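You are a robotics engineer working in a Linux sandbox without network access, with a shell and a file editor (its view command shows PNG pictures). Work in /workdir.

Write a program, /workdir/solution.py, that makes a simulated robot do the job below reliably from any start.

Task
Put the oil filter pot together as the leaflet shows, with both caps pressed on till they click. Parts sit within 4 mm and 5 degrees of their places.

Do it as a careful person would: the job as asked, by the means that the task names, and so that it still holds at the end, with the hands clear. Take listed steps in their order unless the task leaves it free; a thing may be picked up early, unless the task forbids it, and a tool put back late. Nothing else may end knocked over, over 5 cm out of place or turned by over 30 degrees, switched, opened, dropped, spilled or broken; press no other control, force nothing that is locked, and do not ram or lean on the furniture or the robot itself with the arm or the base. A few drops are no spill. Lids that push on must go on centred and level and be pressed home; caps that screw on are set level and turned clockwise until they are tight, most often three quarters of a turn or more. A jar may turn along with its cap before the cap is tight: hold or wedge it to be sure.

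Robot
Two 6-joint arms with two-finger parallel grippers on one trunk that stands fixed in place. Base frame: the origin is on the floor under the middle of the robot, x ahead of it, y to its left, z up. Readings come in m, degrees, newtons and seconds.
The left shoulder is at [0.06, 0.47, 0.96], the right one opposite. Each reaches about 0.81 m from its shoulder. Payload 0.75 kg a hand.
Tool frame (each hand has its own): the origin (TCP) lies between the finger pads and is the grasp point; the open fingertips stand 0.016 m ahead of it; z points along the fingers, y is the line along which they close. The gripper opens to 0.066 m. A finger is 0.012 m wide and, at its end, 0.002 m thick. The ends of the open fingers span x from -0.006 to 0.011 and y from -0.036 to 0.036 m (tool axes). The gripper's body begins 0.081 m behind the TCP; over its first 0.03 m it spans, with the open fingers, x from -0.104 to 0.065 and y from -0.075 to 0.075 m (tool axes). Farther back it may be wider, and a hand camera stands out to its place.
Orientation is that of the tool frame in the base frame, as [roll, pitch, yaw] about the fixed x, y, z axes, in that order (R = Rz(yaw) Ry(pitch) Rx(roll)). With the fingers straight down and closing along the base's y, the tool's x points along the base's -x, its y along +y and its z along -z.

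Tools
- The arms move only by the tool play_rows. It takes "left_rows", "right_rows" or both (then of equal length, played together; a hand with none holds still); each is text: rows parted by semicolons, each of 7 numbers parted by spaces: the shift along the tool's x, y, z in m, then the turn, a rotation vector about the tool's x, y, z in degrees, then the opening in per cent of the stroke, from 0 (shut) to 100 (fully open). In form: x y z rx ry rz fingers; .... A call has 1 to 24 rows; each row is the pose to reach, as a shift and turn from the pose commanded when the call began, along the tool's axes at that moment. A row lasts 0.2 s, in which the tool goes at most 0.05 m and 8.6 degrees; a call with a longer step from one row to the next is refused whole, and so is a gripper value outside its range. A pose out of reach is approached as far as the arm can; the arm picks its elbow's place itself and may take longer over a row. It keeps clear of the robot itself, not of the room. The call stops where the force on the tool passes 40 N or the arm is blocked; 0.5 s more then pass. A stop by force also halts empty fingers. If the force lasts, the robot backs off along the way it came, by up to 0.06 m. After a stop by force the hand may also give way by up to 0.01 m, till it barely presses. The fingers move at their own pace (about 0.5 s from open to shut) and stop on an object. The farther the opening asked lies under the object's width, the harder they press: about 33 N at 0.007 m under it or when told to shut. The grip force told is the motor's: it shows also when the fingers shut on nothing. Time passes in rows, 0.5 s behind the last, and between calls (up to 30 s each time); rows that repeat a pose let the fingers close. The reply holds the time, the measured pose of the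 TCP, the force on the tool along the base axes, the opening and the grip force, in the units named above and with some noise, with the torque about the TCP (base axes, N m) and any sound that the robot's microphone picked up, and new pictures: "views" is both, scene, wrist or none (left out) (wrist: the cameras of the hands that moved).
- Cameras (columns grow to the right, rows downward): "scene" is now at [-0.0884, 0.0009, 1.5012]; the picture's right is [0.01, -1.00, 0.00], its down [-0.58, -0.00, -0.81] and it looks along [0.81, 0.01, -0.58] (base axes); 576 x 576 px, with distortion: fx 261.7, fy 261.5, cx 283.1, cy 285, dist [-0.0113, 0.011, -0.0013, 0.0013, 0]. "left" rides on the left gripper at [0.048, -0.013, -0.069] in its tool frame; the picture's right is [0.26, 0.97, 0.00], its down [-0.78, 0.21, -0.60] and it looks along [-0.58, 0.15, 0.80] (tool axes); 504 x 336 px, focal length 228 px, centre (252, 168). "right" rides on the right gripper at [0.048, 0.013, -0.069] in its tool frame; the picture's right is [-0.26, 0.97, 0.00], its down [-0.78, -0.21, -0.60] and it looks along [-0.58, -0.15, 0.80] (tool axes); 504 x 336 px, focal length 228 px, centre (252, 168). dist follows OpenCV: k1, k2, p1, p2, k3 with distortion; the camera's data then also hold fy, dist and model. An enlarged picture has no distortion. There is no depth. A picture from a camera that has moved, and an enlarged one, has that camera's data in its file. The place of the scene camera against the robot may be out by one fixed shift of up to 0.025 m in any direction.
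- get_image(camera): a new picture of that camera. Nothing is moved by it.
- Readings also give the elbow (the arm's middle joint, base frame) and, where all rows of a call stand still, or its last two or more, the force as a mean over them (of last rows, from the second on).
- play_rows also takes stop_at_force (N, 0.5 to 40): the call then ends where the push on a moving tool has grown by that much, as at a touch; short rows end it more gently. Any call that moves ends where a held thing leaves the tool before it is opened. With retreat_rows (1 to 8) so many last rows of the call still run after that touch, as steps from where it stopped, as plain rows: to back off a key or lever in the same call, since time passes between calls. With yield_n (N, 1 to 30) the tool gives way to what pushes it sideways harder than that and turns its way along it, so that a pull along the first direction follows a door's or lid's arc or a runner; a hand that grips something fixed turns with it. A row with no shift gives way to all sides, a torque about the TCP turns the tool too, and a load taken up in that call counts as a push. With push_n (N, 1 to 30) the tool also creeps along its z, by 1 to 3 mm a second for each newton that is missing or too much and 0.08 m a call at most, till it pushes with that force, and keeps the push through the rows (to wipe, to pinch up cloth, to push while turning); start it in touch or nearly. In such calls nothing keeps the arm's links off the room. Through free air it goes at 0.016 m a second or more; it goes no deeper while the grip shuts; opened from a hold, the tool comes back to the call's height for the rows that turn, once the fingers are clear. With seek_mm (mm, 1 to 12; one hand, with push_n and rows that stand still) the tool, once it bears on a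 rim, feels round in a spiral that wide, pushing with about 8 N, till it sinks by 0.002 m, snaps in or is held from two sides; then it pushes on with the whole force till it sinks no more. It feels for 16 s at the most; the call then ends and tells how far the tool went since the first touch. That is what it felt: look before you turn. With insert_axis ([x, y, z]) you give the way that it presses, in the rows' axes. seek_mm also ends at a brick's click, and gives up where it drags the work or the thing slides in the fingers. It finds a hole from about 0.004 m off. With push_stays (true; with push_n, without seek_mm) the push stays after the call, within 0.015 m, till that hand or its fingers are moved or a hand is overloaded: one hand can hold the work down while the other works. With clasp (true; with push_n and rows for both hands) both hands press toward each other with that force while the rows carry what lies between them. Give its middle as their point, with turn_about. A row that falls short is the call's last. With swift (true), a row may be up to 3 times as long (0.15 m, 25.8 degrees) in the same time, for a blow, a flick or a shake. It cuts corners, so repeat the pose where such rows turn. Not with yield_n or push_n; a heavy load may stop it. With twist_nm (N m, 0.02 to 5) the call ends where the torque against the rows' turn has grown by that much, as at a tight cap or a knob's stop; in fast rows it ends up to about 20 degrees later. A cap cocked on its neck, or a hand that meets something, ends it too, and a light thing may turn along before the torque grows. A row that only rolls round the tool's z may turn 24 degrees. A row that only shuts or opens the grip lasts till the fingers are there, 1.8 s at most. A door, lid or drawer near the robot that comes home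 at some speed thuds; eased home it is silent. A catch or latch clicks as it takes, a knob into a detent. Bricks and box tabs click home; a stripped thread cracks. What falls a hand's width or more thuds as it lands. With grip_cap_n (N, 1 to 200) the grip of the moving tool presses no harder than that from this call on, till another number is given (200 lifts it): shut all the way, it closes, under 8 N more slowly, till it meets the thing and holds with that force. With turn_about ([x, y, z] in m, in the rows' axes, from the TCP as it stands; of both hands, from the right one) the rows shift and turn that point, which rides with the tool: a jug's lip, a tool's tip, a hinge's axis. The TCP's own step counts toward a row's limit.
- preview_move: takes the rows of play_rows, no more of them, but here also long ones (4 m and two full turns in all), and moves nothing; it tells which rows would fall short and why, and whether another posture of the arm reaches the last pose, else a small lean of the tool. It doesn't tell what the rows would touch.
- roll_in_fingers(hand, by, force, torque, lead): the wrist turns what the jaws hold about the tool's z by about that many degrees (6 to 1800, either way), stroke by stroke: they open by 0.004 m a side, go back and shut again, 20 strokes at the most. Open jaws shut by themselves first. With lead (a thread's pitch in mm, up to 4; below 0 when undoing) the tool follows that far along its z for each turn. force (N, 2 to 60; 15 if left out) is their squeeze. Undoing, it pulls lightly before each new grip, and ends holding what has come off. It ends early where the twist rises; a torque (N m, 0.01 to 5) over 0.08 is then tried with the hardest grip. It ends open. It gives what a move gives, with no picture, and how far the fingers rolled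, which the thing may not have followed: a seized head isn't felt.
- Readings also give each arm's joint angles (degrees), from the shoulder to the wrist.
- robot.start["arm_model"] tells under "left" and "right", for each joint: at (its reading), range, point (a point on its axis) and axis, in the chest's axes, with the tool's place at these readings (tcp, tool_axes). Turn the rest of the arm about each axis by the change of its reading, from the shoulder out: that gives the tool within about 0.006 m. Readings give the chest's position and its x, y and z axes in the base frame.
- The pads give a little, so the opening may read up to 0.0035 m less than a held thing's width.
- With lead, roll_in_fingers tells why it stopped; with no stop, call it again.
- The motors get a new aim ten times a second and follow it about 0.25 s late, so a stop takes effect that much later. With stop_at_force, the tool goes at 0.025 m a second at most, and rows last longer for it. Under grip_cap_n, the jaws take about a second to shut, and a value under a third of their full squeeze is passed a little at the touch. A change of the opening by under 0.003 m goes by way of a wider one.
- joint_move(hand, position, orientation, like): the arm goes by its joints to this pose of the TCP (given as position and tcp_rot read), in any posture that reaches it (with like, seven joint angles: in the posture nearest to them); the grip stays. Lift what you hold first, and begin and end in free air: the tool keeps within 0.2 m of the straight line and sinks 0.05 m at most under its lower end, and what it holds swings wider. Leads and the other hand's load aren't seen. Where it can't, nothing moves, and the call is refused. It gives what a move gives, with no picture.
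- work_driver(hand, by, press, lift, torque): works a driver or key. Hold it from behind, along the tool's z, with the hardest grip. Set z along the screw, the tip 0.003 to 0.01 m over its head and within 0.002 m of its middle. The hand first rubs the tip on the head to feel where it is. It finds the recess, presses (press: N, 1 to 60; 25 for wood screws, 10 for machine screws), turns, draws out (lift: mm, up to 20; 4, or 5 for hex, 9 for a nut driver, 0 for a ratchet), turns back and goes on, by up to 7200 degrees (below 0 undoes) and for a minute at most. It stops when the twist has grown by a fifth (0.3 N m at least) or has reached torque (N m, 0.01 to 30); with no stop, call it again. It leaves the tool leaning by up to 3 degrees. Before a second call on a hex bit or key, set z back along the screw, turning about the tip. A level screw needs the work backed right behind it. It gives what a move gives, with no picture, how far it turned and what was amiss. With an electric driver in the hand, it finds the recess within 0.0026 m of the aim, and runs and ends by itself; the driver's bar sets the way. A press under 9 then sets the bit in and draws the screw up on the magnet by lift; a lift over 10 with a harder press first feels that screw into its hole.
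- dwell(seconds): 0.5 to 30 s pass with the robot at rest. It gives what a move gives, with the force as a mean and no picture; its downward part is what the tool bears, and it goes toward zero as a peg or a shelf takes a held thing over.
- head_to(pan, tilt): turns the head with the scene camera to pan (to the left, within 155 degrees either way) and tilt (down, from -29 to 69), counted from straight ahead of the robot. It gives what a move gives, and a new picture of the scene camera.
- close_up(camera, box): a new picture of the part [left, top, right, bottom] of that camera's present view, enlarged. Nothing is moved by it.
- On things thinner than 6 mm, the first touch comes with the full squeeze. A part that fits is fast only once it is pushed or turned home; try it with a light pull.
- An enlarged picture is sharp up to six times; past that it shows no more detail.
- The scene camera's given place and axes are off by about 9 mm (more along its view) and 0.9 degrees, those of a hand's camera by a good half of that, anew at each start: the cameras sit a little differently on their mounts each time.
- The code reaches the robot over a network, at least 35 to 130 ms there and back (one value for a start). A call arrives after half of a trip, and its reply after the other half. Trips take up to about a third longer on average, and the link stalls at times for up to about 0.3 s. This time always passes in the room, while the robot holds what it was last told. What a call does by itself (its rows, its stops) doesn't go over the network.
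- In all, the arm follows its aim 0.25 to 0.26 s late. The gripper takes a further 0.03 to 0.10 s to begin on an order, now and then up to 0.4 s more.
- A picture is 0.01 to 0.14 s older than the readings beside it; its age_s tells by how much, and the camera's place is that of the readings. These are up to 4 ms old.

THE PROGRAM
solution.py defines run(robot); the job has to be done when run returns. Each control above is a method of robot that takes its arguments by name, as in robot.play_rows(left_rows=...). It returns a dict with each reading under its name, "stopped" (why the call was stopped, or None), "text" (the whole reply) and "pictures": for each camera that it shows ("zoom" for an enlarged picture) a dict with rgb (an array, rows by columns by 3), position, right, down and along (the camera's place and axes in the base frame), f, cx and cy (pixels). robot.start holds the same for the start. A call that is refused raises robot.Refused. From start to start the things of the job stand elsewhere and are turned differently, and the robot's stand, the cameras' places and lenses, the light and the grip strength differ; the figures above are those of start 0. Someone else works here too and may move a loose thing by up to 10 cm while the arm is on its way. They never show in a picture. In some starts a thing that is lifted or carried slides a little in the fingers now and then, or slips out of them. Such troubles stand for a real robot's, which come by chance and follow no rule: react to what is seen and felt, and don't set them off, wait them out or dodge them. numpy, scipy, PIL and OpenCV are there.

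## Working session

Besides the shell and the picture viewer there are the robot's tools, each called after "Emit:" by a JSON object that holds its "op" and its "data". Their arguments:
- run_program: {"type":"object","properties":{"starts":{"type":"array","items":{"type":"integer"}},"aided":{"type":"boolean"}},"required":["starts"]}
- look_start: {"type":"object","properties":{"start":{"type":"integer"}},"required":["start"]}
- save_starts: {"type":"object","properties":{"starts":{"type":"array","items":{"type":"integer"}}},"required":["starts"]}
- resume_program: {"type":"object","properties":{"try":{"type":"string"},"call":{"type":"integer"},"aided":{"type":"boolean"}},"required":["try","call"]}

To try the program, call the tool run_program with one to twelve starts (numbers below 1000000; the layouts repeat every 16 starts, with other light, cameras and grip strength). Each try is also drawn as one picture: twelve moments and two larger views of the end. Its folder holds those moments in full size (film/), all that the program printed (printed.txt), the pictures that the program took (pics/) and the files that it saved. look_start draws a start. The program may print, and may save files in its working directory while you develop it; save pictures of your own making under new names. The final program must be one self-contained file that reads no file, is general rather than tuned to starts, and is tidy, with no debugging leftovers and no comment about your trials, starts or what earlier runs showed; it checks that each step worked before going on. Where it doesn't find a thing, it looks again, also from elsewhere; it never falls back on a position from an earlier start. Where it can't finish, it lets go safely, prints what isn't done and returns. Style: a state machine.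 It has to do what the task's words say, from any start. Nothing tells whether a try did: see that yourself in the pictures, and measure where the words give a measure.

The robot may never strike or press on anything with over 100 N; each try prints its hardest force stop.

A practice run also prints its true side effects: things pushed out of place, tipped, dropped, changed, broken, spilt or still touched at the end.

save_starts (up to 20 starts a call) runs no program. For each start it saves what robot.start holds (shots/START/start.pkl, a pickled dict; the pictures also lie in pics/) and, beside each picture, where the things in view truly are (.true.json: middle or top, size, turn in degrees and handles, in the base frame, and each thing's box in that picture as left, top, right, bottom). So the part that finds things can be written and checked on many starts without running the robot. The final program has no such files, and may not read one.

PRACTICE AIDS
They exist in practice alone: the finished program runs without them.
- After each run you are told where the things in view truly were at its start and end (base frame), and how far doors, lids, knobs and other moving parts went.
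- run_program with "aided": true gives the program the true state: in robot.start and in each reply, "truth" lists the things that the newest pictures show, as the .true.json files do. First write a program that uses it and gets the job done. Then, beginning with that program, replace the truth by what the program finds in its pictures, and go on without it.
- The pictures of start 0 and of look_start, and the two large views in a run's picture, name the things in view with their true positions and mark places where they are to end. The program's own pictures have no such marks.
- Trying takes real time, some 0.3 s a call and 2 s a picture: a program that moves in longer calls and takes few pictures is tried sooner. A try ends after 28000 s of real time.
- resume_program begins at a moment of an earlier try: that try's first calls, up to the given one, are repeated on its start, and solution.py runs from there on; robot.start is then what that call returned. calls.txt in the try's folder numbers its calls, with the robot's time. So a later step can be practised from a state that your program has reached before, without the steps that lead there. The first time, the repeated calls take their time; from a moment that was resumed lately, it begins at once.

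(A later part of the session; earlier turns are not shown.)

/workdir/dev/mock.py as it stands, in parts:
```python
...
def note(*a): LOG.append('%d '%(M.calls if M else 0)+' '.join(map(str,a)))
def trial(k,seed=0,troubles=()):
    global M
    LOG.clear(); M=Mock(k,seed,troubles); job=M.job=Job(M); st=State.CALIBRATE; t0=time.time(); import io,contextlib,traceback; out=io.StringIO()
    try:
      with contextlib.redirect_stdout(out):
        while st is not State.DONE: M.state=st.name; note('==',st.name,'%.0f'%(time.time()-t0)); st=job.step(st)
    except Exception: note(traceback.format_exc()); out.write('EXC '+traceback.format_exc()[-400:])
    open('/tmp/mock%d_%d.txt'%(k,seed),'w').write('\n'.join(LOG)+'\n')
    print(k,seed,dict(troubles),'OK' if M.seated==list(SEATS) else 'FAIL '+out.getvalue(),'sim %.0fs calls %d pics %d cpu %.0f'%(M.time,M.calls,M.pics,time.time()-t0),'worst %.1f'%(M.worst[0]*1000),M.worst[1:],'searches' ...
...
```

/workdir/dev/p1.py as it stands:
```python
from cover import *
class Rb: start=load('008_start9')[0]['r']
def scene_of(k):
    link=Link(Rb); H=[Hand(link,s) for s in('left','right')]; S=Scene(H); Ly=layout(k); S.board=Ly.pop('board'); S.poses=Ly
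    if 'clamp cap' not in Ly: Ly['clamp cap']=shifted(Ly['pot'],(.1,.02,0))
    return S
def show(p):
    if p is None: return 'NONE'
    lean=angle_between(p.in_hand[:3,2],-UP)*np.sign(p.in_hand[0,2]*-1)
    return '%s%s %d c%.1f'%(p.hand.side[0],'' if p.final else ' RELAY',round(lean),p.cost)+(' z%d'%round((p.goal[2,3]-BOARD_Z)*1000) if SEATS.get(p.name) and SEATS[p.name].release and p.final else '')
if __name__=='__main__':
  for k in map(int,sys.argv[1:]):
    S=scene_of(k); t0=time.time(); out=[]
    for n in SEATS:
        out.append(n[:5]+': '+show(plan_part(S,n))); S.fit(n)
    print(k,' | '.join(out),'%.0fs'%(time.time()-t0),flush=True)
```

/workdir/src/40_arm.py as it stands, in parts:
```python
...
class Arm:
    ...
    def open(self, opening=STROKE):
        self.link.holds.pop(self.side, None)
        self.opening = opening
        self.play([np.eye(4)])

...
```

```bash
cd /workdir; cat src/50_finding.py src/55_scene.py
```

```text
# ---------------------------------------------------------------- finding things in pictures

BOARD_HALF = np.array([0.1, 0.47])
WORK_AREA = np.array([(0.22, -0.56), (0.74, 0.72)])
SIGHT = 0.5
# A circle on each part, as radius and height in mm, that shows its colour.
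PAINT = {'pot': (67.5, 85), 'bowl': (63.5, 72.5), 'strainer': (61.5, 17), 'lid': (61.5, 11), 'support disc': (21.5, 9.5),
         'felt ring': (18, 10.5), 'cartridge': (17, 18.5), 'clamp cap': (10, 14.5), 'spout cap': (6, 18.5)}


def unhidden(view, points, others):
    """Which points show in the view, given the (shape, pose) of the things that may stand before them."""
    free = view.shows(view.project(points))
    for shape, pose in others:
        back = inverse(pose)
        free[free] = ~shape.blocks(apply(back, points[free]), apply(back, view.eye), 1.5 * MM)
    return free


def visible_outline(view, shape, others=()):
    def outline(pose):
        points, tangents = shape.edges(apply(inverse(pose), view.eye), 4 * view.pixel_size(pose[:3, 3]))
        free = unhidden(view, apply(pose, points), others)
        return points[free], tangents[free], free.mean() if len(free) else 0.0
    return outline


def settle_on_edges(view, shape, start, expected, spread, others=(), reach=4):
    reaches = [r for r in (14, 10, 7, 5, 4, 3) if r <= reach] + [2, 2]
    return fit_outline(view, visible_outline(view, shape, others), start, expected, spread, reaches)


def refine(view, shape, expected, error, tilt, others):
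    """Fit a body that lies within some error (m) and tilt (degrees) of where it is expected."""
    view = view.coarse(expected[:3, 3], shape.ripple)
    points, tangents, _ = visible_outline(view, shape, others)(expected)
    if len(points) < 12:
        return Fit(expected)
    points, tangents = apply(expected, points), tangents @ expected[:3, :3].T
    middle = points.mean(0)
    pixel, axes = view.pixel_size(middle), turn_onto(UP, unit(middle - view.eye))
    slack = int(np.clip(round(error / pixel / 12), 1, 3))
    deep = 2 * slack * pixel * np.linalg.norm(middle - view.eye) / shape.radius
    across = span(error, 1.5 * slack * pixel)
    shifts = lattice(across, across, span(error, deep)) @ axes.T
    scores = view.edge_scores(points, tangents, shifts, slack) - 0.08 * (shifts ** 2).sum(1) / error ** 2
    fits = [settle_on_edges(view, shape, shifted(expected, shifts[i]), expected, [error] * 3 + [tilt, tilt, 1], others,
                            2 * slack + 3) for i in peaks(shifts @ axes[:, :2], scores, 2, 5 * slack * pixel)]
    return max(fits, key=lambda fit: fit.support)


def pose_vector(pose):
    """Place and tilt of a turned body."""
    return np.r_[pose[:3, 3], np.degrees([-pose[1, 2], pose[0, 2]])]


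def combine(expected, spreads, sightings):
    """The poses of some bodies in one arm's frame that agree best with the sightings of both hands' cameras.

    sightings holds (index of the body, view, fit, whether the view is the other arm's).
    """
    count, centre = len(expected), expected[0][:3, 3]
    information = np.diag(1 / np.r_[np.ravel(spreads), [0.008] * 3, [0.8] * 2] ** 2)
    pull = np.zeros(len(information))
    for index, radius, view, fit, foreign in sightings:
        ray, lever = fit.pose[:3, 3] - view.eye, fit.pose[:3, 3] - centre
        noise = fit.covariance[:5, :5] + np.diag(np.array([0.25 * MM] * 3 + [0.3] * 2) ** 2)
        noise[:3, :3] += np.outer(ray, ray) * (0.2 * MM / radius) ** 2
        design = np.zeros((5, len(pull)))
        design[:, 5 * index:5 * index + 5] = np.eye(5)
        if foreign:
            design[:, -5:] = np.eye(5)
            design[:3, -2:] = np.radians(np.cross(np.eye(3)[:2], lever)).T
        weight = design.T @ np.linalg.inv(noise)
        information += weight @ design
        pull += weight @ (pose_vector(fit.pose) - pose_vector(expected[index]))
    steps = np.linalg.solve(information, pull).reshape(-1, 5)[:count]
    return [frame(pose[:3, 3] + step[:3], turn([*step[3:], 0]) @ pose[:3, :3]) for pose, step in zip(expected, steps)]


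def paint_of(view, name, pose, others=()):
    """Median colour of a part's face, and how speckled it is; None where it doesn't show."""
    local = circle(*np.array(PAINT[name]) * MM, 72)
    points = apply(pose, local[~SHAPES[name].blocks(local, apply(inverse(pose), view.eye), -0.4 * MM)])
    colours = view.colours(points[unhidden(view, points, others)])
    if len(colours) < 8:
        return None
    low, high = np.percentile(colours.sum(1), (10, 80))
    return np.median(colours, 0) + 1, (high - low) / (high + 30)


def sweep(view, shape, feet, rotation, slack):
    """Score a shape's outline at each of these places. Gives the places that are in sight, and their scores."""
    tops = feet + rotation[:, 2] * shape.height
    feet = feet[view.frames(view.project(tops), -10) & (np.linalg.norm(tops - view.eye, axis=1) < SIGHT)]
    tiles = np.floor(feet[:, :2] / 0.07) @ [1000, 1]
    scores = np.zeros(len(feet))
    for tile in np.unique(tiles):
        middle = feet[tiles == tile].mean(0)
        points, tangents = shape.edges(rotation.T @ (view.eye - middle), 3 * view.pixel_size(middle))
        keep = np.linspace(0, len(points) - 1, min(len(points), 56)).astype(int)
        scores[tiles == tile] = view.edge_scores(points[keep] @ rotation.T, tangents[keep] @ rotation.T,
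                                                 feet[tiles == tile], slack)
    return feet, scores


def work_area(step, heights):
    return lattice(*[np.arange(low, high, step) for low, high in WORK_AREA.T], heights)


def is_red(colour):
    return colour[0] > 0.9 * (colour[1] + colour[2])


def rough_sightings(view, name):
    """Where a large part may stand in a view whose camera pose isn't calibrated yet."""
    shape = BODIES[name]
    feet, scores = sweep(view, shape, work_area(0.006, BOARD_Z + span(0.036, 0.012)), np.eye(3), 2)
    found = []
    for i in peaks(feet[:, :2], scores, 4, 0.02):
        if scores[i] < 0.2:
            break
        fit = settle_on_edges(view, shape, frame(feet[i]), frame(feet[i]), [0.02] * 3 + [6, 6, 1], reach=7)
        paint = paint_of(view, name, fit.pose) if fit.support > 0.55 and fit.seen > 0.5 else None
        if paint and is_red(paint[0]) == (name in ('pot', 'lid')) and abs(fit.pose[2, 3] - BOARD_Z) < 0.04 \
                and angle_between(fit.pose[:3, 2], UP) < 11:
            found.append(Sighting(view, name, fit))
    return found


class Sighting:
    """A part as one picture shows it. It keeps its place before the camera when the arm is calibrated anew."""

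    def __init__(self, view, name, fit):
        self.view, self.name, self.fit = view, name, fit
        self.before_camera = inverse(view.pose) @ fit.pose
        self.score = fit.score

    @property
    def pose(self):
        return self.view.pose @ self.before_camera


def calibrate(hands, stands):
    """Find the errors of the joint readings by which each part stands level on the board in all of its sightings.

    stands holds a list of sightings for each part. Gives the parts' places.
    """
    arm_noise = np.diag(np.array([1.5 * MM] * 3 + [0.5] * 2) ** 2)
    whiten = {s: np.linalg.cholesky(np.linalg.inv(s.fit.covariance[:5, :5] + arm_noise)).T for g in stands for s in g}
    spread = np.tile([2.5] * 6 + [4 * MM] * 3, len(hands))

    def misfits(x):
        errors = dict(zip(hands, (x[:len(spread)] * spread).reshape(-1, 9)))
        rows = [x[:len(spread)]]
        for group, place in zip(stands, x[len(spread):].reshape(-1, 2)):
            for s in group:
                hand = s.view.hand
                pose = hand.true_pose(s.view.joints, errors[hand]) @ hand.mount @ s.before_camera
                off = whiten[s] @ (pose_vector(pose) - (*place, BOARD_Z, 0, 0))
                rows.append(off / (1 + off @ off / 12) ** 0.25)
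        return np.concatenate(rows)

    start = np.r_[np.concatenate([hand.errors for hand in hands]) / spread,
                  np.ravel([group[0].pose[:2, 3] for group in stands])]
    x = least_squares(misfits, start, x_scale='jac', max_nfev=15).x
    for hand, errors in zip(hands, (x[:len(spread)] * spread).reshape(-1, 9)):
        hand.errors = errors
    return [np.array([*place, BOARD_Z]) for place in x[len(spread):].reshape(-1, 2)]


# ---------------------------------------------------------------- the scene

class Scene:
    """What is known of the board and of the parts, and the means to find it out.

    fitted lists the parts that are in place. The pose of a lost part only tells where it was last.
    """

    def __init__(self, hands):
        self.hands = hands
        self.poses, self.fitted, self.lost = {}, [], set()
        self.board, self.wood = None, {}

    @property
    def pending(self):
        return [name for name in SEATS if name not in self.fitted]

    @property
    def crown(self):
        """The uppermost large part of the pot as it stands."""
        return [name for name in ['pot', *self.fitted] if name in LARGE][-1]

    def partner(self, hand):
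        return next(other for other in self.hands if other is not hand)

    def place(self, name):
        return self.poses[name][:3, 3]

    def others(self, *names):
        return [(SHAPES[name], pose) for name, pose in self.poses.items() if name not in names]

    def sure_others(self, *names):
        return self.others(*names, *self.lost, *(self.fitted if 'pot' in self.lost else ()))

    def before(self, view, *names):
        """What may stand before these parts in a view."""
        return self.sure_others(*names) + view.bystanders

    def put(self, name, pose):
        self.poses[name] = pose
        self.lost.discard(name)
        self.poses.update({part: seat_pose(self.poses['pot'], part) for part in self.fitted})

    def fit(self, name):
        self.fitted.append(name)
        self.put(name, seat_pose(self.poses['pot'], name))

    def supposing(self, name, pose):
        """A copy of the scene with one part elsewhere."""
        scene = copy(self)
        scene.poses, scene.fitted, scene.lost = dict(self.poses), list(self.fitted), set(self.lost)
        scene.put(name, pose)
        return scene

    # -- the first survey

    def find_large(self, views):
        """Find the large parts, and calibrate the arms on them."""
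        rough = [s for view in views for name in LARGE for s in rough_sightings(view, name)]
        stands = {}
        while rough:
            def company(seed):
                near = [s for s in rough if s.name == seed.name and level_distance(s.pose, seed.pose) < 0.06]
                return list({s.view: s for s in sorted(near, key=lambda s: s.score)}.values())[::-1]
            group = max(map(company, rough), key=lambda group: sum(s.score ** 3 for s in group))
            stands[group[0].name] = group
            rough = [s for s in rough if s.name not in stands and level_distance(s.pose, group[0].pose) > 0.1]
        for reach in (7, 4, None):
            stands = {name: group for name, group in stands.items() if group}
            if not stands:
                return
            places = calibrate(self.hands, list(stands.values()))
            self.poses = {name: frame(place) for name, place in zip(stands, places)}
            for view in views:
                view.pose = view.hand.true_pose(view.joints) @ view.hand.mount
            if reach:
                stands = {name: self.sightings(views, name, reach) for name in stands}

    def sightings(self, views, name, reach):
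        found, pose = [], self.poses[name]
        others = [(BODIES[other], p) for other, p in self.poses.items() if other != name]
        for view in views:
            if np.linalg.norm(pose[:3, 3] - view.eye) < SIGHT + 0.05:
                fit = settle_on_edges(view, BODIES[name], pose, pose, [0.02] * 3 + [6, 6, 1], others, reach)
                if fit.support > 0.55 and fit.seen > 0.45:
                    found.append(Sighting(view, name, fit))
        return found

    def find_spout(self, views):
        """Turn the pot's model until spout and handle lie where the pictures show them."""
        shape, angles = SHAPES['pot'], np.arange(0, 360, 2)
        spout, handle = (sample_line(a, b, 8)[0] for a, b, _ in shape.tubes[1::2])
        scores = np.zeros(len(angles))
        for view in views:
            for k, angle in enumerate(angles if np.linalg.norm(self.place('pot') - view.eye) < SIGHT + 0.05 else ()):
                pose = frame(self.place('pot'), about_z(angle))
                eye = apply(inverse(pose), view.eye)
                points, tangents = join(side_lines(shape.tubes, eye, 0.006))
                free = ~BODIES['pot'].blocks(points, eye, 0) & view.shows(view.project(apply(pose, points)))
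                if free.any():
                    scores[k] += free.mean() * view.edge_scores(apply(pose, points[free]), tangents[free] @ pose[:3, :3].T,
                                                                np.zeros((1, 3)), 1)[0]
                for line, sign in ((spout, 1), (handle, -1)):
                    colours = view.colours(apply(pose, line[~BODIES['pot'].blocks(line, eye, 0)]))
                    scores[k] += 0.02 * sign * np.sum(is_red(colours.T))
        self.put('pot', frame(self.place('pot'), about_z(angles[scores.argmax()])))

    def find_board(self, views):
        """Lay the board's rectangle where it is brighter inside than just outside, on both sides."""
        cell, best = 0.0025, -np.inf
        across, along = span(0.25, cell), span(0.75, 4 * cell)
        wide, long, strip = int(2 * BOARD_HALF[0] / cell), int(2 * BOARD_HALF[1] / 4 / cell), 6
        for yaw in span(3, 0.5):
            origin = frame((*self.place('pot')[:2], BOARD_Z), about_z(yaw))
            light = top_view(views, apply(origin, lattice(across, along, [0]))).reshape(len(across), -1)
            sides, ends = steps_in(light, strip), steps_in(light.T, 3).T
            sides = cv2.boxFilter(sides, -1, (long, 1), normalize=False)
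            ends = cv2.boxFilter(ends, -1, (1, wide), normalize=False) / 4
            near, far = np.roll(sides, wide // 2, 0), -np.roll(sides, -wide // 2, 0)
            scores = near + far + 2 * np.minimum(near, far) + 2 * (np.roll(ends, long // 2, 1) - np.roll(ends, -long // 2, 1))
            scores[np.abs(across) > 0.1] = scores[:, np.abs(along) > 0.2] = -np.inf
            if scores.max() > best:
                i, j = np.unravel_index(scores.argmax(), scores.shape)
                best, self.board = scores.max(), origin @ frame((across[i], along[j], 0))

    def learn_colours(self, views):
        """The board's colour in each camera is the measure for all others."""
        points = apply(self.board, lattice(span(0.085, 0.017), span(0.45, 0.015), [0]))
        for hand in self.hands:
            colours = [view.colours(points[unhidden(view, points, self.others())]) for view in views if view.hand is hand]
            self.wood[hand.side] = np.median(np.vstack(colours), 0) + 1

    # -- loose parts

    def resting_places(self, name, step, around=None, radius=None):
        """The ways a part can lie, as (rotation, feet): flat on board or counter, or aslant on the board's edge.

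        A part that is fitted goes wherever the pot can.
        """
        shape, height = (BODIES['pot'], home_height(name) * MM) if name in self.fitted else (BODIES[name], 0)
        if around is None:
            feet = work_area(step, [BOARD_Z])
        else:
            feet = lattice(around[0] + span(radius, step), around[1] + span(radius, step), [BOARD_Z])
        out = (np.abs(apply(inverse(self.board), feet)[:, :2]) - BOARD_HALF).max(1)
        ways = [(np.eye(3), np.vstack([feet[out < 0.008],
                                       feet[out > shape.foot_radius - 0.01] - UP * (BOARD_Z - COUNTER_Z)]))]
        for side in (1, -1):
            for tilt in (15, 20, 26, 33, 41) if name in SMALL else (6, 8, 11):
                angle = np.radians(tilt)
                out = (BOARD_Z - COUNTER_Z) / np.tan(angle) - shape.foot_radius * np.cos(angle)
                if -0.004 < out < shape.foot_radius:
                    feet = lattice(side * (BOARD_HALF[0] + out + span(0.009, step)), span(BOARD_HALF[1], step),
                                   [COUNTER_Z - BOARD_Z + shape.foot_radius * np.sin(angle)])
                    ways.append((self.board[:3, :3] @ about_y(side * tilt), apply(self.board, feet)))
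        for rotation, feet in ways:
            feet = feet[apply(inverse(self.board), feet)[:, 0] > -0.145]
            if around is not None:
                feet = feet[np.linalg.norm(feet[:, :2] - around[:2], axis=1) < radius]
            for other, pose in self.sure_others(name):
                feet = feet[other.distance(apply(inverse(pose), feet + UP * 0.008)) > 0.5 * min(shape.radius, 0.03)]
            if len(feet):
                yield rotation, feet + rotation[:, 2] * height

    def recognise(self, view, name, around=None, radius=None):
        """The fits of a part in a view that have its outline and its colour, the best first."""
        shape, others = BODIES[name], self.before(view, name)
        view = view if around is None else view.coarse(around, shape.ripple)
        pixel = 0.0015 if around is None else view.pixel_size(around)
        step = float(np.clip(5 * pixel, 0.001, 0.003))
        slack = int(np.clip(round(0.6 * step / pixel), 1, 4))
        poses, scores = [], []
        for rotation, feet in self.resting_places(name, step, around, radius):
            feet, score = sweep(view, shape, feet, rotation, slack)
            best = peaks(feet, score, 5, shape.radius / 2)
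            poses += [frame(feet[i], rotation) for i in best]
            scores += list(score[best])
        fits = [settle_on_edges(view, shape, poses[i], poses[i], [0.004, 0.004, 0.002, 2.5, 2.5, 1], others, 2 * slack + 2)
                for i in peaks(np.reshape(poses, (-1, 4, 4))[:, :3, 3], np.array(scores), 5, 0.003)]
        return sorted((fit for fit in fits if self.accepts(view, name, fit)), key=lambda fit: -fit.score)

    def pinpoint(self, view, name, pose):
        """A part's pose in a view that shows closely where it is expected; None if it isn't there."""
        poses = [fit.pose for fit in self.recognise(view, name, pose[:3, 3], 0.02)[:1]] + [pose]
        fits = [refine(view, BODIES[name], start, 0.005, 1.5, self.before(view, name)) for start in poses]
        fits = [fit for fit in fits if fit.support > 0.55 and self.accepts(view, name, fit)]
        if not fits:
            return None
        found = max(fits, key=lambda fit: fit.score).pose
        return frame(found[:3, 3], turn_onto(pose[:3, 2], found[:3, 2]) @ pose[:3, :3])

    def accepts(self, view, name, fit):
        return fit.support > 0.45 and fit.seen > 0.4 and self.looks_like(view, name, fit.pose, self.before(view, name))

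    def looks_like(self, view, name, pose, others):
        paint = paint_of(view, name, pose, others)
        if paint is None:
            return False
        if name in LARGE:
            return is_red(paint[0]) == (name in ('pot', 'lid'))
        (red, green, blue), speckle = paint[0] / self.wood[view.hand.side], paint[1]
        return {'support disc': speckle > 0.4 and blue > red,
                'felt ring': speckle < 0.25 and green > 1.1 and blue > red,
                'cartridge': speckle < 0.3 and green < 0.7 and blue > red,
                'clamp cap': red > 1.0 and blue < 0.75 * red and green > 0.45 * red,
                'spout cap': speckle < 0.45 and green < 0.75 and blue > 0.9 * red}[name]

    def find_small(self, views, name):
        """Put a small part where the most views agree on it. It counts as lost unless they show it clearly."""
        fits, most = [], 0.0
        for view in views:
            fits.append(self.recognise(view, name))
            for fit in (fit for group in fits for fit in group):
                votes = 0.01 * fit.score + sum(
                    max([other.score ** 3 for other in group if level_distance(other.pose, fit.pose) < 0.012], default=0)
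                    for group in fits)
                if votes > most:
                    best, most = fit, votes
            if most > 1:
                break
        if most:
            self.poses[name] = best.pose
        if most < 0.35:
            self.lost.add(name)
        note('votes', name, len(fits), round(most, 2))


def top_view(views, points):
    """The mean logarithm of the brightness with which the views show these points; nan where none does."""
    total, count = np.zeros(len(points)), np.zeros(len(points))
    for view in views:
        pixels = view.project(points)
        shown = view.shows(pixels) & (np.linalg.norm(points - view.eye, axis=1) < SIGHT + 0.1)
        total[shown] += np.log(view.rgb[view.index(pixels[shown])][:, 1] + 20.0)
        count += shown
    return np.where(count > 0, total / np.maximum(count, 1), np.nan)


def steps_in(light, strip):
    """How much brighter the strip after each row is than the strip before it."""
    rise = sum(np.roll(light, -k, 0) - np.roll(light, k, 0) for k in range(1, strip + 1)) / strip
    return np.clip(np.nan_to_num(rise), -0.6, 0.6)
```

```bash
cd /workdir; cat src/60_routes.py src/70_plans.py; cat dev/cover.py | head -40
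```

```text
# ---------------------------------------------------------------- keeping clear, and choosing where to look from

# Boxes in the board's frame: the counter and the board, both a little low so that fingertips may come near them,
# then the room kept for the low and the tall things behind the board and for the leaflet beside it.
ROOM = np.array([[(-0.14, 1), (-2, 2), (-1, COUNTER_Z - BOARD_Z - 0.004)],
                 [(-0.1, 0.1), (-0.47, 0.47), (-1, -0.004)],
                 [(0.175, 1), (-2, 2), (-1, 0.015)],
                 [(0.27, 1), (-2, 2), (-1, 0.35)],
                 [(-0.1, 0.13), (-1, -0.505), (-1, 0.26)]])


def clearance(scene, hand, tools, gap, bodies, load=None):
    """How far a hand, its forearm and its load stay from the room and from the bodies, at each of the tool poses."""
    shape = hand_shape(round(gap / MM))
    skin = np.vstack([shape.skin] + ([apply(load.in_hand, SHAPES[load.name].skin)] if load else []))
    padding = np.r_[shape.padding, np.zeros(len(skin) - len(shape.skin)), np.full(6, 0.035)]
    tools = np.asarray(tools)
    points = np.hstack([apply_each(tools, skin), np.linspace(hand.elbow(tools), hand.wrist(tools), 6, axis=1)])
    x, y, z = points = np.ascontiguousarray(points.reshape(-1, 3).T, np.float32)
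    bounds, local = list(zip(points.min(1), points.max(1))), into(scene.board, points.T)
    distance = reduce(np.minimum, [box_distance(local, box) for box in ROOM])
    for body, pose in bodies:
        middle, reach = apply(pose, body.middle), float(body.ball + FAR)
        if box_distance(middle, bounds) < reach:
            x0, y0, z0 = middle.tolist()
            near = np.flatnonzero((x - x0) ** 2 + (y - y0) ** 2 + (z - z0) ** 2 < reach ** 2)
            margin = 0.012 if isinstance(body, HandShape) else 0.0
            distance[near] = np.minimum(distance[near], body.distance(into(pose, points.take(near, 1).T)) - margin)
    return np.minimum((distance.reshape(len(tools), -1) - padding).min(1), FAR)


def lifted(hand, pose, height):
    """The joints for a pose so much higher, drawn in toward the shoulder as far as the reach demands."""
    pose = raised(pose, height)
    inward = unit((hand.shoulder - pose[:3, 3]) * [1, 1, 0])
    poses = np.array([shifted(pose, pull * inward) for pull in sorted(span(0.2, 0.01), key=abs)])
    poses = poses[hand.leeway(poses) > 1]
    return hand.joints_for(poses[0]) if len(poses) else None


def route(scene, hand, goal, bodies, load=None):
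    """The lowest way to a pose that keeps clear of the bodies, as its corners' joints, and by how much it does."""
    ends, heights = (hand.pose, goal), (0, 0.04, 0.08, 0.13, 0.19, 0.26)
    gap = hand.gap if load else hand.opening
    at_ends = clearance(scene, hand, ends, gap, bodies, load)
    corners = {(end, height): lifted(hand, ends[end], height) for end in (0, 1) for height in heights[1:]}
    corners.update({(0, 0): hand.joints, (1, 0): hand.joints_for(goal)})

    @lru_cache(maxsize=None)
    def spare(first, second):
        a, b = corners[first], corners[second]
        if a is None or b is None:
            return -np.inf
        if first == second:
            return np.inf
        tools = [hand.true_pose(joints) for joints in np.linspace(a, b, int(np.abs(a - b).max() / 4) + 5)]
        from_ends = np.array([[separation(tool, end)[0] for end in ends] for tool in tools])
        wanted = np.minimum((at_ends + 0.2 * from_ends).min(1), 0.022) - 0.003
        return (clearance(scene, hand, tools, gap, bodies, load) - wanted).min()

    best, most = None, -np.inf
    for up, down in sorted(((a, b) for a in heights for b in heights), key=lambda pair: sum(pair) + max(pair)):
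        way = [(0, 0), (0, up), (1, down), (1, 0)]
        least = min(map(spare, way, way[1:]))
        if least > most:
            best, most = [corners[corner] for corner in list(dict.fromkeys(way))[1:]], least
        if most >= 0:
            break
    return best, most


def visible_from(hand, tools, points, bodies):
    """For each tool pose, which points the hand's camera would see."""
    lens = hand.lens()
    local = np.array([apply(inverse(tool), points) for tool in tools])
    seen = lens.shows(lens.project(local)) & lens.frames(lens.project(local), 15)
    eyes = np.broadcast_to(np.array([apply(tool, lens.eye) for tool in tools])[:, None], local.shape)
    for body, pose in bodies:
        back = inverse(pose)
        seen[seen] = ~body.blocks(apply(back, np.broadcast_to(points, local.shape)[seen]), apply(back, eyes[seen]),
                                  0.5 * MM, 3 * MM)
    return seen


def viewpoint(scene, hand, points, weights, handy, taken=()):
    """The free tool pose from which a hand's camera sees these points best, near a handy one if it can be.

    taken holds bodies that aren't there yet. Gives the pose's merit, the pose, and which of the points it sees.
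    """
    target, partner = np.average(points, 0, weights), scene.partner(hand)
    ray = hand.mount[:3, :3] @ unit(np.array([0, -0.25, 1]))
    tools = np.array([frame(target - rotation @ (distance * ray + hand.mount[:3, 3]), rotation)
                      for rotation in map(tool_rotation, *lattice(range(0, 360, 15), range(-30, 51, 10)).T)
                      for distance in (0.18, 0.23, 0.28, 0.34)] + [handy])
    tools = tools[hand.leeway(tools) > np.r_[np.full(len(tools) - 1, 4), 0]]
    if len(tools):
        tools = tools[clearance(scene, hand, tools, STROKE, [*scene.others(), *partner.bodies, *taken]) > 0.015]
    if not len(tools):
        return -np.inf, None, None
    seen = visible_from(hand, tools, points, scene.sure_others() + partner.bodies)
    rays = target - apply_each(tools, hand.mount[None, :3, 3])[:, 0]
    distances, angles = np.array([separation(tool, handy) for tool in tools]).T
    merits = seen @ weights / weights.sum() - 0.8 * np.linalg.norm(rays, axis=1) - 1.5 * (unit(rays)[:, 2] + 0.7) ** 2 \
        - 0.2 * distances - 0.0004 * angles + 0.08 * (distances == 0)
    best = merits.argmax()
    return merits[best], tools[best], seen[best]


# ---------------------------------------------------------------- how each part is taken and carried

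@dataclass(frozen=True)
class Handling:
    """In mm: the width that is gripped and the opening for it, the heights on the part that the fingertips may have,
    the top of the gripped face, how far back the hand waits, and how far from the part's axis it grips."""
    width: float
    opening: float
    tips: tuple
    top: float
    back_off: float = 45
    offsets: tuple = (0,)


HANDLING = {
    'pot': Handling(3.3, 30, (98,), 124.5, 60, (-63.9, 63.9)),
    'bowl': Handling(12, 30, (28, 34), 46, 65),
    'support disc': Handling(54, 66, (1.2,), 9),
    'felt ring': Handling(54, 66, (1.2,), 10),
    'cartridge': Handling(53.5, 66, (3,), 18),
    'clamp cap': Handling(34, 52, (3,), 14),
    'strainer': Handling(13.4, 34, (10, 15), 30, 55),
    'lid': Handling(29.4, 50, (36,), 51),
    'spout cap': Handling(23, 43, (4,), 18),
}
TURNS = np.array([frame(rotation=about_z(angle)) for angle in range(0, 360, 10)])
# Ways of working are compared by their cost in lean, reach and room. One that costs more than this is awkward.
AWKWARD = 9


@dataclass
class Option:
    """A hand with the tool's pose on a part, what one end of a carry costs with these, and the part's pose there."""
    cost: float
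    hand: Hand
    grip: np.ndarray
    pose: np.ndarray


@dataclass
class Plan:
    """A part to be carried: by which hand, with which pose in it, from and to which pose, and whether to its seat."""
    name: str
    hand: Hand
    in_hand: np.ndarray
    start: np.ndarray
    goal: np.ndarray
    final: bool
    cost: float

    @classmethod
    def of(cls, name, pick, goal, final, cost):
        return cls(name, pick.hand, inverse(pick.grip), pick.pose, goal, final, cost)

    @property
    def part(self):
        """The part's pose while it is held."""
        return self.hand.pose @ self.in_hand

    @property
    def hold(self):
        return Option(0, self.hand, inverse(self.in_hand), self.part)

    def swivels(self):
        """Poses that the held part may have if it has turned between the fingers."""
        pinch = frame((PINCH_X, 0, TIP_Z / 2))
        return [self.hand.pose @ pinch @ frame(rotation=about_y(angle)) @ inverse(pinch) @ self.in_hand for angle in span(36, 12)]

    def tool_for(self, pose):
        return pose @ inverse(self.in_hand)


def cheapest(choices):
    return min((choice for choice in choices if choice and choice.cost < np.inf), key=lambda c: c.cost, default=None)


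@lru_cache(maxsize=None)
def grips(name):
    """The tool's poses in a part's frame, each to be turned about its axis, with what their lean costs."""
    handling, found = HANDLING[name], []
    for lean, tip, offset in product(range(-30, 56, 5), handling.tips, handling.offsets):
        rotation, angle = tool_rotation(0, lean), np.radians(lean)
        lead = np.clip((handling.top - tip) / 2 * np.tan(angle), -5, 5)
        on_part = np.array([0, offset, tip + (5 - abs(lead)) * abs(np.sin(angle))]) * MM
        found.append((frame(on_part - rotation @ (PINCH_X + lead * MM, 0, TIP_Z), rotation),
                      ((lean - 2) / 22) ** 2 + (tip - handling.tips[0]) / 4))
    return sorted(found, key=lambda option: option[1])


def backed_off(tools, name, share=1.0):
    return shifted(tools, unit(UP - tools[..., :3, 2]) * HANDLING[name].back_off * MM * share)


def strain(scene, hand, name, stages, bodies):
    """What each of some short ways of the tool costs in reach and in room; infinite where it can't be done.

    stages holds the tool poses of all the ways, first at their lower ends and last at their upper ones.
    """
    leeways = np.minimum(hand.leeway(stages[0]), hand.leeway(stages[-1]))
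    costs = np.where(leeways > -1, np.interp(leeways, (-1, 2, 14), (12, 2.6, 0)), np.inf)
    for index, tools in enumerate(stages):
        able = costs < np.inf
        if able.any():
            rooms = clearance(scene, hand, tools[able], HANDLING[name].opening * MM, bodies)
            cramped = np.interp(rooms / MM, (0, 3, 10 + 4 * index), (9, 1.4 - 0.25 * index, 0))
            costs[able] += np.where(rooms > 0, cramped, np.inf)
    return costs


def pick_costs(scene, hand, name, tools):
    return strain(scene, hand, name, [backed_off(tools, name, share) for share in (0, 0.45, 1)], scene.others())


def easiest_pick(scene, hand, name, grip):
    poses = scene.poses[name] @ TURNS
    costs = pick_costs(scene, hand, name, poses @ grip)
    return Option(costs.min(), hand, grip, poses[costs.argmin()])


def easiest_fit(scene, hand, name, grip):
    """The easiest way to bring a part to its seat with this grip. A ring is let go as low as the fingers have room."""
    seat, pot = SEATS[name], scene.poses['pot']
    earlier = list(SEATS)[:list(SEATS).index(name)]
    bodies = scene.others(*earlier, name) + [(SHAPES[other], seat_pose(pot, other)) for other in earlier if other in LARGE]
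    height = seat.home
    if seat.release:
        heights = np.r_[np.arange(seat.home + 3, seat.release, 3), seat.release]
        skin = apply(grip, hand_shape(round(STROKE / MM)).skin)
        rooms = [SHAPES['bowl'].distance(skin + UP * (h - SEATS['bowl'].home) * MM).min() for h in heights]
        height = next((h for h, room in zip(heights, rooms) if room > 3.5 * MM), seat.release)
    poses = seat_pose(pot, name, height) @ TURNS
    stages = [raised(poses @ grip, share * (seat.entry + HEADROOM - height) * MM) for share in (0, 0.45, 1)]
    costs = strain(scene, hand, name, stages, bodies)
    return Option(costs.min() + (height - seat.home) / 25, hand, grip, poses[costs.argmin()])


def options(easiest, scene, name):
    """The ways to pick a part, or to fit it, with their lean counted in; the easiest first."""
    found = []
    for (grip, leaning), hand in product(grips(name), scene.hands):
        found.append(easiest(scene, hand, name, grip))
        found[-1].cost += leaning
    return sorted((option for option in found if option.cost < np.inf), key=lambda option: option.cost)


def onward(scene, name, ways, share=1.0):
    """Which of these ways is the easiest when it also has to reach the part where it lies: the sum, the way, the pick."""
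    best = np.inf, None, None
    for way in ways:
        if way.cost >= best[0]:
            break
        pick = easiest_pick(scene, way.hand, name, way.grip)
        if way.cost + share * pick.cost < best[0]:
            best = way.cost + share * pick.cost, way, pick
    return best


def free_spots(name, *scenes):
    """The places on the board where a part would stand free in all of these scenes, and the room round each."""
    radius = SHAPES[name].radius
    spots = apply(scenes[0].board, lattice(span(BOARD_HALF[0] - 0.6 * radius - 0.02, 0.02), span(0.42, 0.02), [0]))
    skins = np.vstack([apply(pose, shape.skin) for scene in scenes for shape, pose in scene.others(name)])
    rooms = np.linalg.norm(spots[:, None, :2] - skins[:, :2], axis=2).min(1) - radius
    return spots[rooms > 0.012], rooms[rooms > 0.012]


def plan_direct(scene, name):
    """The easiest way to bring a part to its seat in one go."""
    best = None
    for (grip, leaning), hand in product(grips(name), scene.hands):
        if best and leaning + 1.5 > best.cost:
            break
        fit = easiest_fit(scene, hand, name, grip)
        if fit.cost < np.inf:
            pick = easiest_pick(scene, hand, name, grip)
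            best = cheapest([best, Plan.of(name, pick, fit.pose, True, pick.cost + fit.cost + leaning)])
    return best


def plan_relay(scene, later, name, picks):
    """The easiest way to put a part by, on a spot from which it can go to its seat once the scene is as it is later."""
    fits, best = options(easiest_fit, later, name) if picks else [], None
    if not fits:
        return None
    spots, rooms = free_spots(name, scene, later)
    reach = np.max([np.linalg.norm((spots - way.hand.shoulder)[:, :2], axis=1) for way in (picks[0], fits[0])], 0)
    merits = np.minimum(rooms, 0.06) - 2 * np.maximum(reach - 0.52, 0) - 0.1 * np.linalg.norm(spots - scene.place(name), axis=1)
    for spot in (frame(spots[k]) for k in peaks(spots, merits, 8, 0.03)):
        if best and best.cost < picks[0].cost + fits[0].cost + 1.5:
            break
        second = onward(later.supposing(name, spot), name, fits)[0]
        if second + picks[0].cost < (best.cost if best else np.inf):
            first, pick, down = onward(scene.supposing(name, spot), name, picks, 0.5)
            best = cheapest([best, pick and Plan.of(name, pick, down.pose, False, first + second)])
    return best


def plan_part(scene, name):
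    """The easiest way to bring a part to its seat; failing that, to a spot from which it can go there."""
    direct = plan_direct(scene, name)
    if direct and direct.cost < AWKWARD:
        return direct
    return cheapest([direct, plan_relay(scene, scene, name, options(easiest_pick, scene, name))])


def plan_held(scene, plan):
    """Where the part that a hand holds can go with the grip that it has."""
    fit = easiest_fit(scene, plan.hand, plan.name, plan.hold.grip)
    if fit.cost < np.inf:
        return Plan.of(plan.name, plan.hold, fit.pose, True, fit.cost)
    return plan_relay(scene, scene, plan.name, [plan.hold])


def plan_set_aside(scene, plan):
    """The nearest free spot for the part that a hand holds; failing that, the one that it came from."""
    spots = free_spots(plan.name, scene)[0]
    for spot in spots[np.argsort(np.linalg.norm(spots - plan.start[:3, 3], axis=1))][:40]:
        down = easiest_pick(scene.supposing(plan.name, frame(spot)), plan.hand, plan.name, plan.hold.grip)
        if down.cost < AWKWARD:
            return Plan.of(plan.name, plan.hold, down.pose, False, down.cost)
    return Plan.of(plan.name, plan.hold, plan.start, False, AWKWARD)


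# -- the pot is set where the arms can reach into it and get at every part

def at_its_turn(scene, name):
    """The scene as it will be when this part is next."""
    scene = scene.supposing('pot', scene.poses['pot'])
    for earlier in scene.pending[:scene.pending.index(name)]:
        scene.fit(earlier)
    return scene


def plan_pot(scene, pose):
    """The easiest way to set the empty pot down at another pose."""
    best, later = None, scene.supposing('pot', pose)
    for (grip, leaning), hand in product(grips('pot'), scene.hands):
        if best and leaning > best.cost:
            break
        costs = sum(pick_costs(then, hand, 'pot', then.poses['pot'] @ TURNS @ grip) for then in (scene, later)) + leaning
        grip = TURNS[costs.argmin()] @ grip
        best = cheapest([best, Plan('pot', hand, inverse(grip), scene.poses['pot'], pose, False, costs.min())])
    return best


def in_the_way(scene, pose):
    """The loose parts that the pot would come too near at this pose."""
    return [name for name in scene.pending if name in scene.poses
            and SHAPES['pot'].distance(apply(inverse(pose) @ scene.poses[name], SHAPES[name].skin)).min() < 0.014]


def pot_places(scene, unreachable):
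    """Poses for the pot on the board, the most promising first. Parts that can't be picked now must not lie behind it."""
    pot = scene.poses['pot']
    hands = sorted(scene.hands, key=lambda hand: np.linalg.norm(hand.shoulder - scene.place('bowl')))
    along = apply(inverse(scene.board), pot[:3, 3])[1]
    spots = apply(scene.board, lattice(span(0.038, 0.038), along + span(0.25, 0.025), [0]))

    def hides(pose, name):
        away = min((scene.place(name)[:2] - hand.shoulder[:2] for hand in hands), key=np.linalg.norm)
        stretch = max(np.linalg.norm(away) - 0.55, 0)
        return np.linalg.norm(scene.place(name)[:2] - 0.4 * stretch * unit(away) - pose[:2, 3]) < 0.11 + 0.25 * stretch

    def bother(pose):
        filling, covering = (np.linalg.norm((pose[:3, 3] - hand.shoulder)[:2]) for hand in hands)
        distance, angle = separation(pose, pot)
        return 35 * max(filling - 0.54, 0) + 12 * np.clip(covering - 0.63, 0, 0.08) + 4 * distance + angle / 60 \
            + 1.5 * len(in_the_way(scene, pose)) + sum(hides(pose, name) * (1 + 9 * (name in unreachable)) for name in SMALL)

    return sorted((frame(spot, about_z(bearing(pot[:, 0]) + yaw)) for spot in spots for yaw in span(25, 25)), key=bother)


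def rehearse(scene, pose, names, picks):
    """What fitting the parts would cost with the pot at a pose, and the relays that must come before it goes there.

    picks holds the ways to pick each part now, or is None if the pot stays. A part that can't be fitted is put first
    in names.
    """
    total, relays, blocking = 0, [], in_the_way(scene, pose) if picks else []
    for name in list(names):
        later = at_its_turn(scene.supposing('pot', pose), name)
        plan = None if name in blocking else plan_part(later, name)
        if picks and not (plan and plan.cost < AWKWARD):
            relay = plan_relay(scene, later, name, picks[name])
            plan = cheapest([plan, relay])
            relays += [relay] * (plan is relay)
        if not plan or plan.cost > (AWKWARD if plan.final else AWKWARD + 7):
            names.insert(0, names.pop(names.index(name)))
            return np.inf, []
        total += plan.cost + 2 * (not plan.final)
    return total, relays


def plan_ahead(scene, intended):
    """What has to be moved next, before the bowl goes in, so that every part can be fitted; and where the pot is to
    stand in the end. A pose that was intended for it before is kept if it will do. Gives no plan if none helps."""
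    names, courses = scene.pending, []
    if rehearse(scene, scene.poses['pot'], names, None)[0] < np.inf:
        return None, None
    picks = {name: options(easiest_pick, scene, name) for name in names}
    for pose in [intended] * (intended is not None) + pot_places(scene, [name for name in names if not picks[name]])[:40]:
        cost, relays = rehearse(scene, pose, names, picks)
        move = plan_pot(scene, pose) if cost < np.inf else None
        courses += [(cost + move.cost, [*relays, move][0], pose)] if move else []
        if len(courses) == (1 if pose is intended else 3):
            break
    return min(courses, key=lambda course: course[0])[1:] if courses else (None, None)
from lib import *
import json
NAMES={'pot':'oil filter pot','bowl':'filter bowl','support disc':'support disc','felt ring':'felt filter ring','cartridge':'charcoal cartridge','clamp cap':'clamp cap','strainer':'mesh strainer','lid':'oil pot lid','spout cap':'spout cap','board':'oil pot board'}
def truth_poses(T):
    out={}
    for n,t in NAMES.items():
        if t not in T: continue
        t=T[t]; c=np.array(t['centre'])
        if n=='board': out[n]=frame([*c[:2],BOARD_Z],about_z(t['yaw']+90)); continue
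        R=np.eye(3)
        if n=='pot': R=about_z(t['yaw']+180); c=c+R[:,0]*.0023
        if t['tilt']:
            bx=T['oil pot board']['centre'][0] if 'oil pot board' in T else T['oil filter pot']['centre'][0]
            R=about_y(t['tilt']*np.sign(c[0]-bx)); out[n]=frame(c-R[:,2]*SHAPES[n].height/2,R)
        else: out[n]=frame([*c[:2],t['foot_top_z'][0]],R)
    return out
def layout(k):
    T={}
    for f in glob.glob(f'/workdir/shots/{k}/pics/*.true.json'):
        for t in json.load(open(f))['things']: T[t['name']]=t
    if k==7: T['oil pot board']=dict(centre=[.495,.0,.92],yaw=-90)
    return truth_poses(T)
if __name__=='__main__':
    class Rb: start=load('008_start9')[0]['r']
    LY=[layout(k) for k in range(16)]; rng=np.random.default_rng(0)
    for side,names,count in (('left',('pot','bowl'),5),('right',('pot','strainer','lid'),4)):
        h=Hand(Rb,side); pic=Rb.start['pictures'][side]; v=h.view_of(pic,STROKE)
        cands=[]
        while len(cands)<260:
            p=np.array([rng.uniform(.28,.58),rng.uniform(.05,.65) if side=='left' else rng.uniform(-.3,.0),rng.uniform(1.14,1.22)]).round(2); az=int(rng.integers(-18,18)*10); le=int(rng.integers(-5,7)*5)
            P=frame(p,tool_rotation(az,le)); j=h.joints_for(P)
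            if h.leeway(P)>8 and abs(j[5])<150 and (side=='left' or p[1]>-.24 or p[2]>1.2): cands.append((*p,az,le))
        cells=[];big=[]
        for c in cands:
            v.pose=frame(c[:3],tool_rotation(*c[3:]))@h.mount; a=[];b=[]
            for Ly in LY:
                B=Ly['board']; g=apply(B,lattice(span(.13,.043),np.arange(-.08,.46,.045),[.005])); g=g[(g[:,1]>.04)&(np.linalg.norm((g-Ly['pot'][:3,3])[:,:2],axis=1)>.1)&(np.linalg.norm((g-Ly['bowl'][:3,3])[:,:2],axis=1)>.11)]
                if side=='left':
                    ok=unhidden(v,g,[(SHAPES[n],Ly[n]) for n in('pot','bowl')])&(np.linalg.norm(g-v.eye,axis=1)<.45)
                    for d in ((.02,0,0),(-.02,0,0),(0,.02,0),(0,-.02,0)): ok&=v.shows(v.project(g+d))
```

```bash
cd /workdir/dev; python3 - <<'E'
s=open('mock.py').read()
s=s.replace("def trial(k,seed=0,troubles=()):","import lib; lib.refine=refine; lib.note=note\ndef trial(k,seed=0,troubles=()):")
open('mock.py','w').write(s)
E
export OMP_NUM_THREADS=1 OPENBLAS_NUM_THREADS=1
(timeout 500 python3 mock.py 11 1 2 3 4 5 6 7 > /tmp/ma.txt 2>&1 &  timeout 500 python3 mock.py 0 8 9 10 12 14 15 13 > /tmp/mb.txt 2>&1; wait); cat /tmp/ma.txt /tmp/mb.txt
```

```text
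11 0 {} OK sim 310s calls 149 pics 63 cpu 15 worst -29.3 ('CALIBRATE', None, 2) searches 0
1 0 {} OK sim 312s calls 154 pics 64 cpu 27 worst 3.6 ('PRESS', 'spout cap', 149) searches 1
2 0 {} OK sim 288s calls 141 pics 57 cpu 12 worst -25.1 ('CALIBRATE', None, 2) searches 0
3 0 {} OK sim 316s calls 153 pics 58 cpu 14 worst 2.0 ('INSERT', 'clamp cap', 77) searches 0
4 0 {} OK sim 378s calls 184 pics 62 cpu 48 worst 3.8 ('GRASP', 'clamp cap', 106) searches 1
5 0 {} OK sim 314s calls 154 pics 62 cpu 21 worst 2.0 ('INSERT', 'clamp cap', 93) searches 1
6 0 {} OK sim 299s calls 151 pics 63 cpu 12 worst 3.4 ('GRASP', 'support disc', 34) searches 0
7 0 {} OK sim 353s calls 175 pics 73 cpu 23 worst 3.9 ('RELEASE', 'support disc', 52) searches 1
0 0 {} FAIL Trouble: there is no way to bring the bowl to its place.
Not done: bowl, support disc, felt ring, cartridge, clamp cap, strainer, lid, spout cap not in place.
 sim 47s calls 15 pics 13 cpu 39 worst 40.0 ('CALIBRATE', None, 1) searches 0
8 0 {} OK sim 298s calls 150 pics 62 cpu 21 worst 3.6 ('RELEASE', 'cartridge', 80) searches 1
9 0 {} OK sim 345s calls 168 pics 61 cpu 30 worst -23.9 ('CALIBRATE', None, 2) searches 1
10 0 {} OK sim 338s calls 167 pics 69 cpu 51 worst 1.3 ('GRASP', 'spout cap', 148) searches 1
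12 0 {} OK sim 276s calls 136 pics 57 cpu 12 worst -23.9 ('CALIBRATE', None, 2) searches 0
14 0 {} OK sim 309s calls 154 pics 67 cpu 22 worst 3.9 ('PRESS', 'spout cap', 147) searches 1
15 0 {} OK sim 372s calls 185 pics 66 cpu 38 worst -0.8 ('APPROACH', 'clamp cap', 99) searches 1
13 0 {} FAIL Trouble: the pot isn't to be found.
Not done: bowl, support disc, felt ring, cartridge, clamp cap, strainer, lid, spout cap not in place.
 sim 204s calls 96 pics 37 cpu 81 worst 3.7 ('SET_DOWN', 'felt ring', 45) searches 2
```

```bash
cd /workdir/dev; cat /tmp/mock0_0.txt | head -40; echo ......; grep -v '^[0-9]*    ' /tmp/mock13_0.txt | tail -70; echo; head -12 /tmp/mock11_0.txt; cat p2.py
```

```text
0 == CALIBRATE 0
2 == SURVEY 0
12 votes support disc 2 1.24
12 votes felt ring 4 1.44
12 votes cartridge 4 1.42
12 votes clamp cap 9 0.62
12 votes spout cap 3 1.24
12 {'pot': [510.0, -30.0, 926.0], 'bowl': [511.0, 417.0, 926.0], 'strainer': [488.0, -263.0, 926.0], 'lid': [532.0, -430.0, 926.0], 'support disc': [462.0, 206.0, 926.0], 'felt ring': [605.0, 266.0, 922.0], 'cartridge': [426.0, 288.0, 925.0], 'clamp cap': [621.0, 96.0, 913.0], 'spout cap': [382.0, 110.0, 914.0]} set()
12 == CHOOSE 1
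12 == GIVE_UP 39
12 == WITHDRAW 39
12 go left 1 21
14 go right 1 21
......
36 == GRASP 65
41 down False [ 0.1 -0.1 -1.1] 0.053 True
42 == SET_DOWN 65
42 go left 1 3
45 set down True [ 0.2 -0.3 -0.3] 0.053
47 == CHOOSE 65
47 PLAN cartridge left False 7.9 lean 20 [565. 220. 926.]
47 == APPROACH 71
47 go left 1 3
48 closely left cartridge [ 1.2 -0.6  0.8  0.   0. ]
48 == GRASP 71
52 down False [-0.2 -0.   2.8] 0.0525 True
53 == SET_DOWN 71
53 go left 1 3
56 set down True [ 0.2 -0.2 -0.1] 0.0525
58 == CHOOSE 71
58 PLAN pot left False 0.5 lean 10 [507. 355. 926.]
58 == APPROACH 76
58 go left 3 3
61 closely left pot [ 0.2  0.5 -0.3  0.   0. ]
61 == GRASP 76
65 down False [-0.1  0.2  3.5] 0.0023 True
66 == SET_DOWN 76
66 go left 2 2
69 set down False [ 0.1 -0.2 -0.5] 0.0023
71 == CHOOSE 76
71 == SEARCH 76
71 search pot left 0.72 0.9 [0.56 0.37 1.05]
71 go left 1 21
73 closely left pot [ 0.5 -0.6 -0.5  0.   0. ]
73 == CHOOSE 77
73 PLAN bowl left True 0.5 lean 0 [508. 355. 982.]
73 == APPROACH 79
73 face left 0.78 1.0
73 go left 1 21
74 closely left bowl [ 0.5  1.  -0.5  0.   0. ]
74 go left 1 11
75 == GRASP 79
79 down False [ 0.1 -0.1  3.4] 0.011 True
80 == CARRY 79
80 go left 3 3
82 face right -0.04 0.78
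82 == ALIGN 80
82 measured [0] [-0. -1.  0.] 146.3 0.2
82 == CHOOSE 80
82 == SEARCH 80
82 search pot right 0.13 0.83 [0.56 0.37 1.05]
82 search pot right -0.17 0.8 [0.55 0.38 1.05]
82 search pot right -0.59 0.74 [0.55 0.4  1.05]
82 search pot right -0.79 0.59 [0.53 0.45 1.05]
82 search pot right 0.6 0.95 [0.56 0.08 1.05]
82 go right 1 21
83 search pot right 0.62 1.0 [ 0.54 -0.49  1.04]
83 go right 1 12
84 search pot right -0.83 0.0 [0.53 0.45 1.05]
84 search pot right 0.66 1.0 [ 0.66 -0.26  1.05]
84 go right 3 3
86 search pot right -0.97 0.0 [0.53 0.45 1.05]
86 search pot right -1.18 0.0 [0.61 0.63 1.05]
86 search pot right -0.97 0.0 [0.53 0.45 1.05]
86 search pot right -1.19 0.0 [0.61 0.63 1.05]
86 search pot right 0.59 1.0 [ 0.64 -0.46  1.04]
86 go right 3 3
88 search pot right -0.59 0.0 [0.67 0.22 1.05]
88 == GIVE_UP 81
88 go left 3 4
92 set down True [ 0. -0.  0.] 0.011
94 == WITHDRAW 81
94 go left 1 21
95 go right 1 14

0 == CALIBRATE 0
2    MOCK touch -25.6 CALIBRATE
2    MOCK touch -29.3 CALIBRATE
2    MOCK touch -23.3 CALIBRATE
2    MOCK touch -14.7 CALIBRATE
2    MOCK touch -4.1 CALIBRATE
2 == SURVEY 0
12 votes support disc 4 1.24
12 votes felt ring 4 1.24
12 votes cartridge 4 1.24
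12 votes clamp cap 4 1.02
12 votes spout cap 9 0.62
from p1 import *
def walk(S):
    out=[]; t0=time.time(); I=None
    for k in range(8):
        p,I=plan_ahead(S,I)
        if p is None: break
        out.append('[%s %s to %s %d %.0fs]'%(p.name,show(p),((p.goal-S.poses[p.name])[:2,3]*1000).round(),wrap(bearing(p.goal[:,0])-bearing(S.poses['pot'][:,0]))*(p.name=='pot'),time.time()-t0)); S.put(p.name,p.goal); t0=time.time()
    out.append('%.0fs'%(time.time()-t0))
    for n in SEATS:
        for k in range(3):
            p=plan_part(S,n); out.append(n[:5]+': '+show(p))
            if p is None or p.final: break
            S.put(n,p.goal)
        S.fit(n)
    return out
if __name__=='__main__':
  for k in map(int,sys.argv[1:]): print(k,' | '.join(walk(scene_of(k))),flush=True)
```

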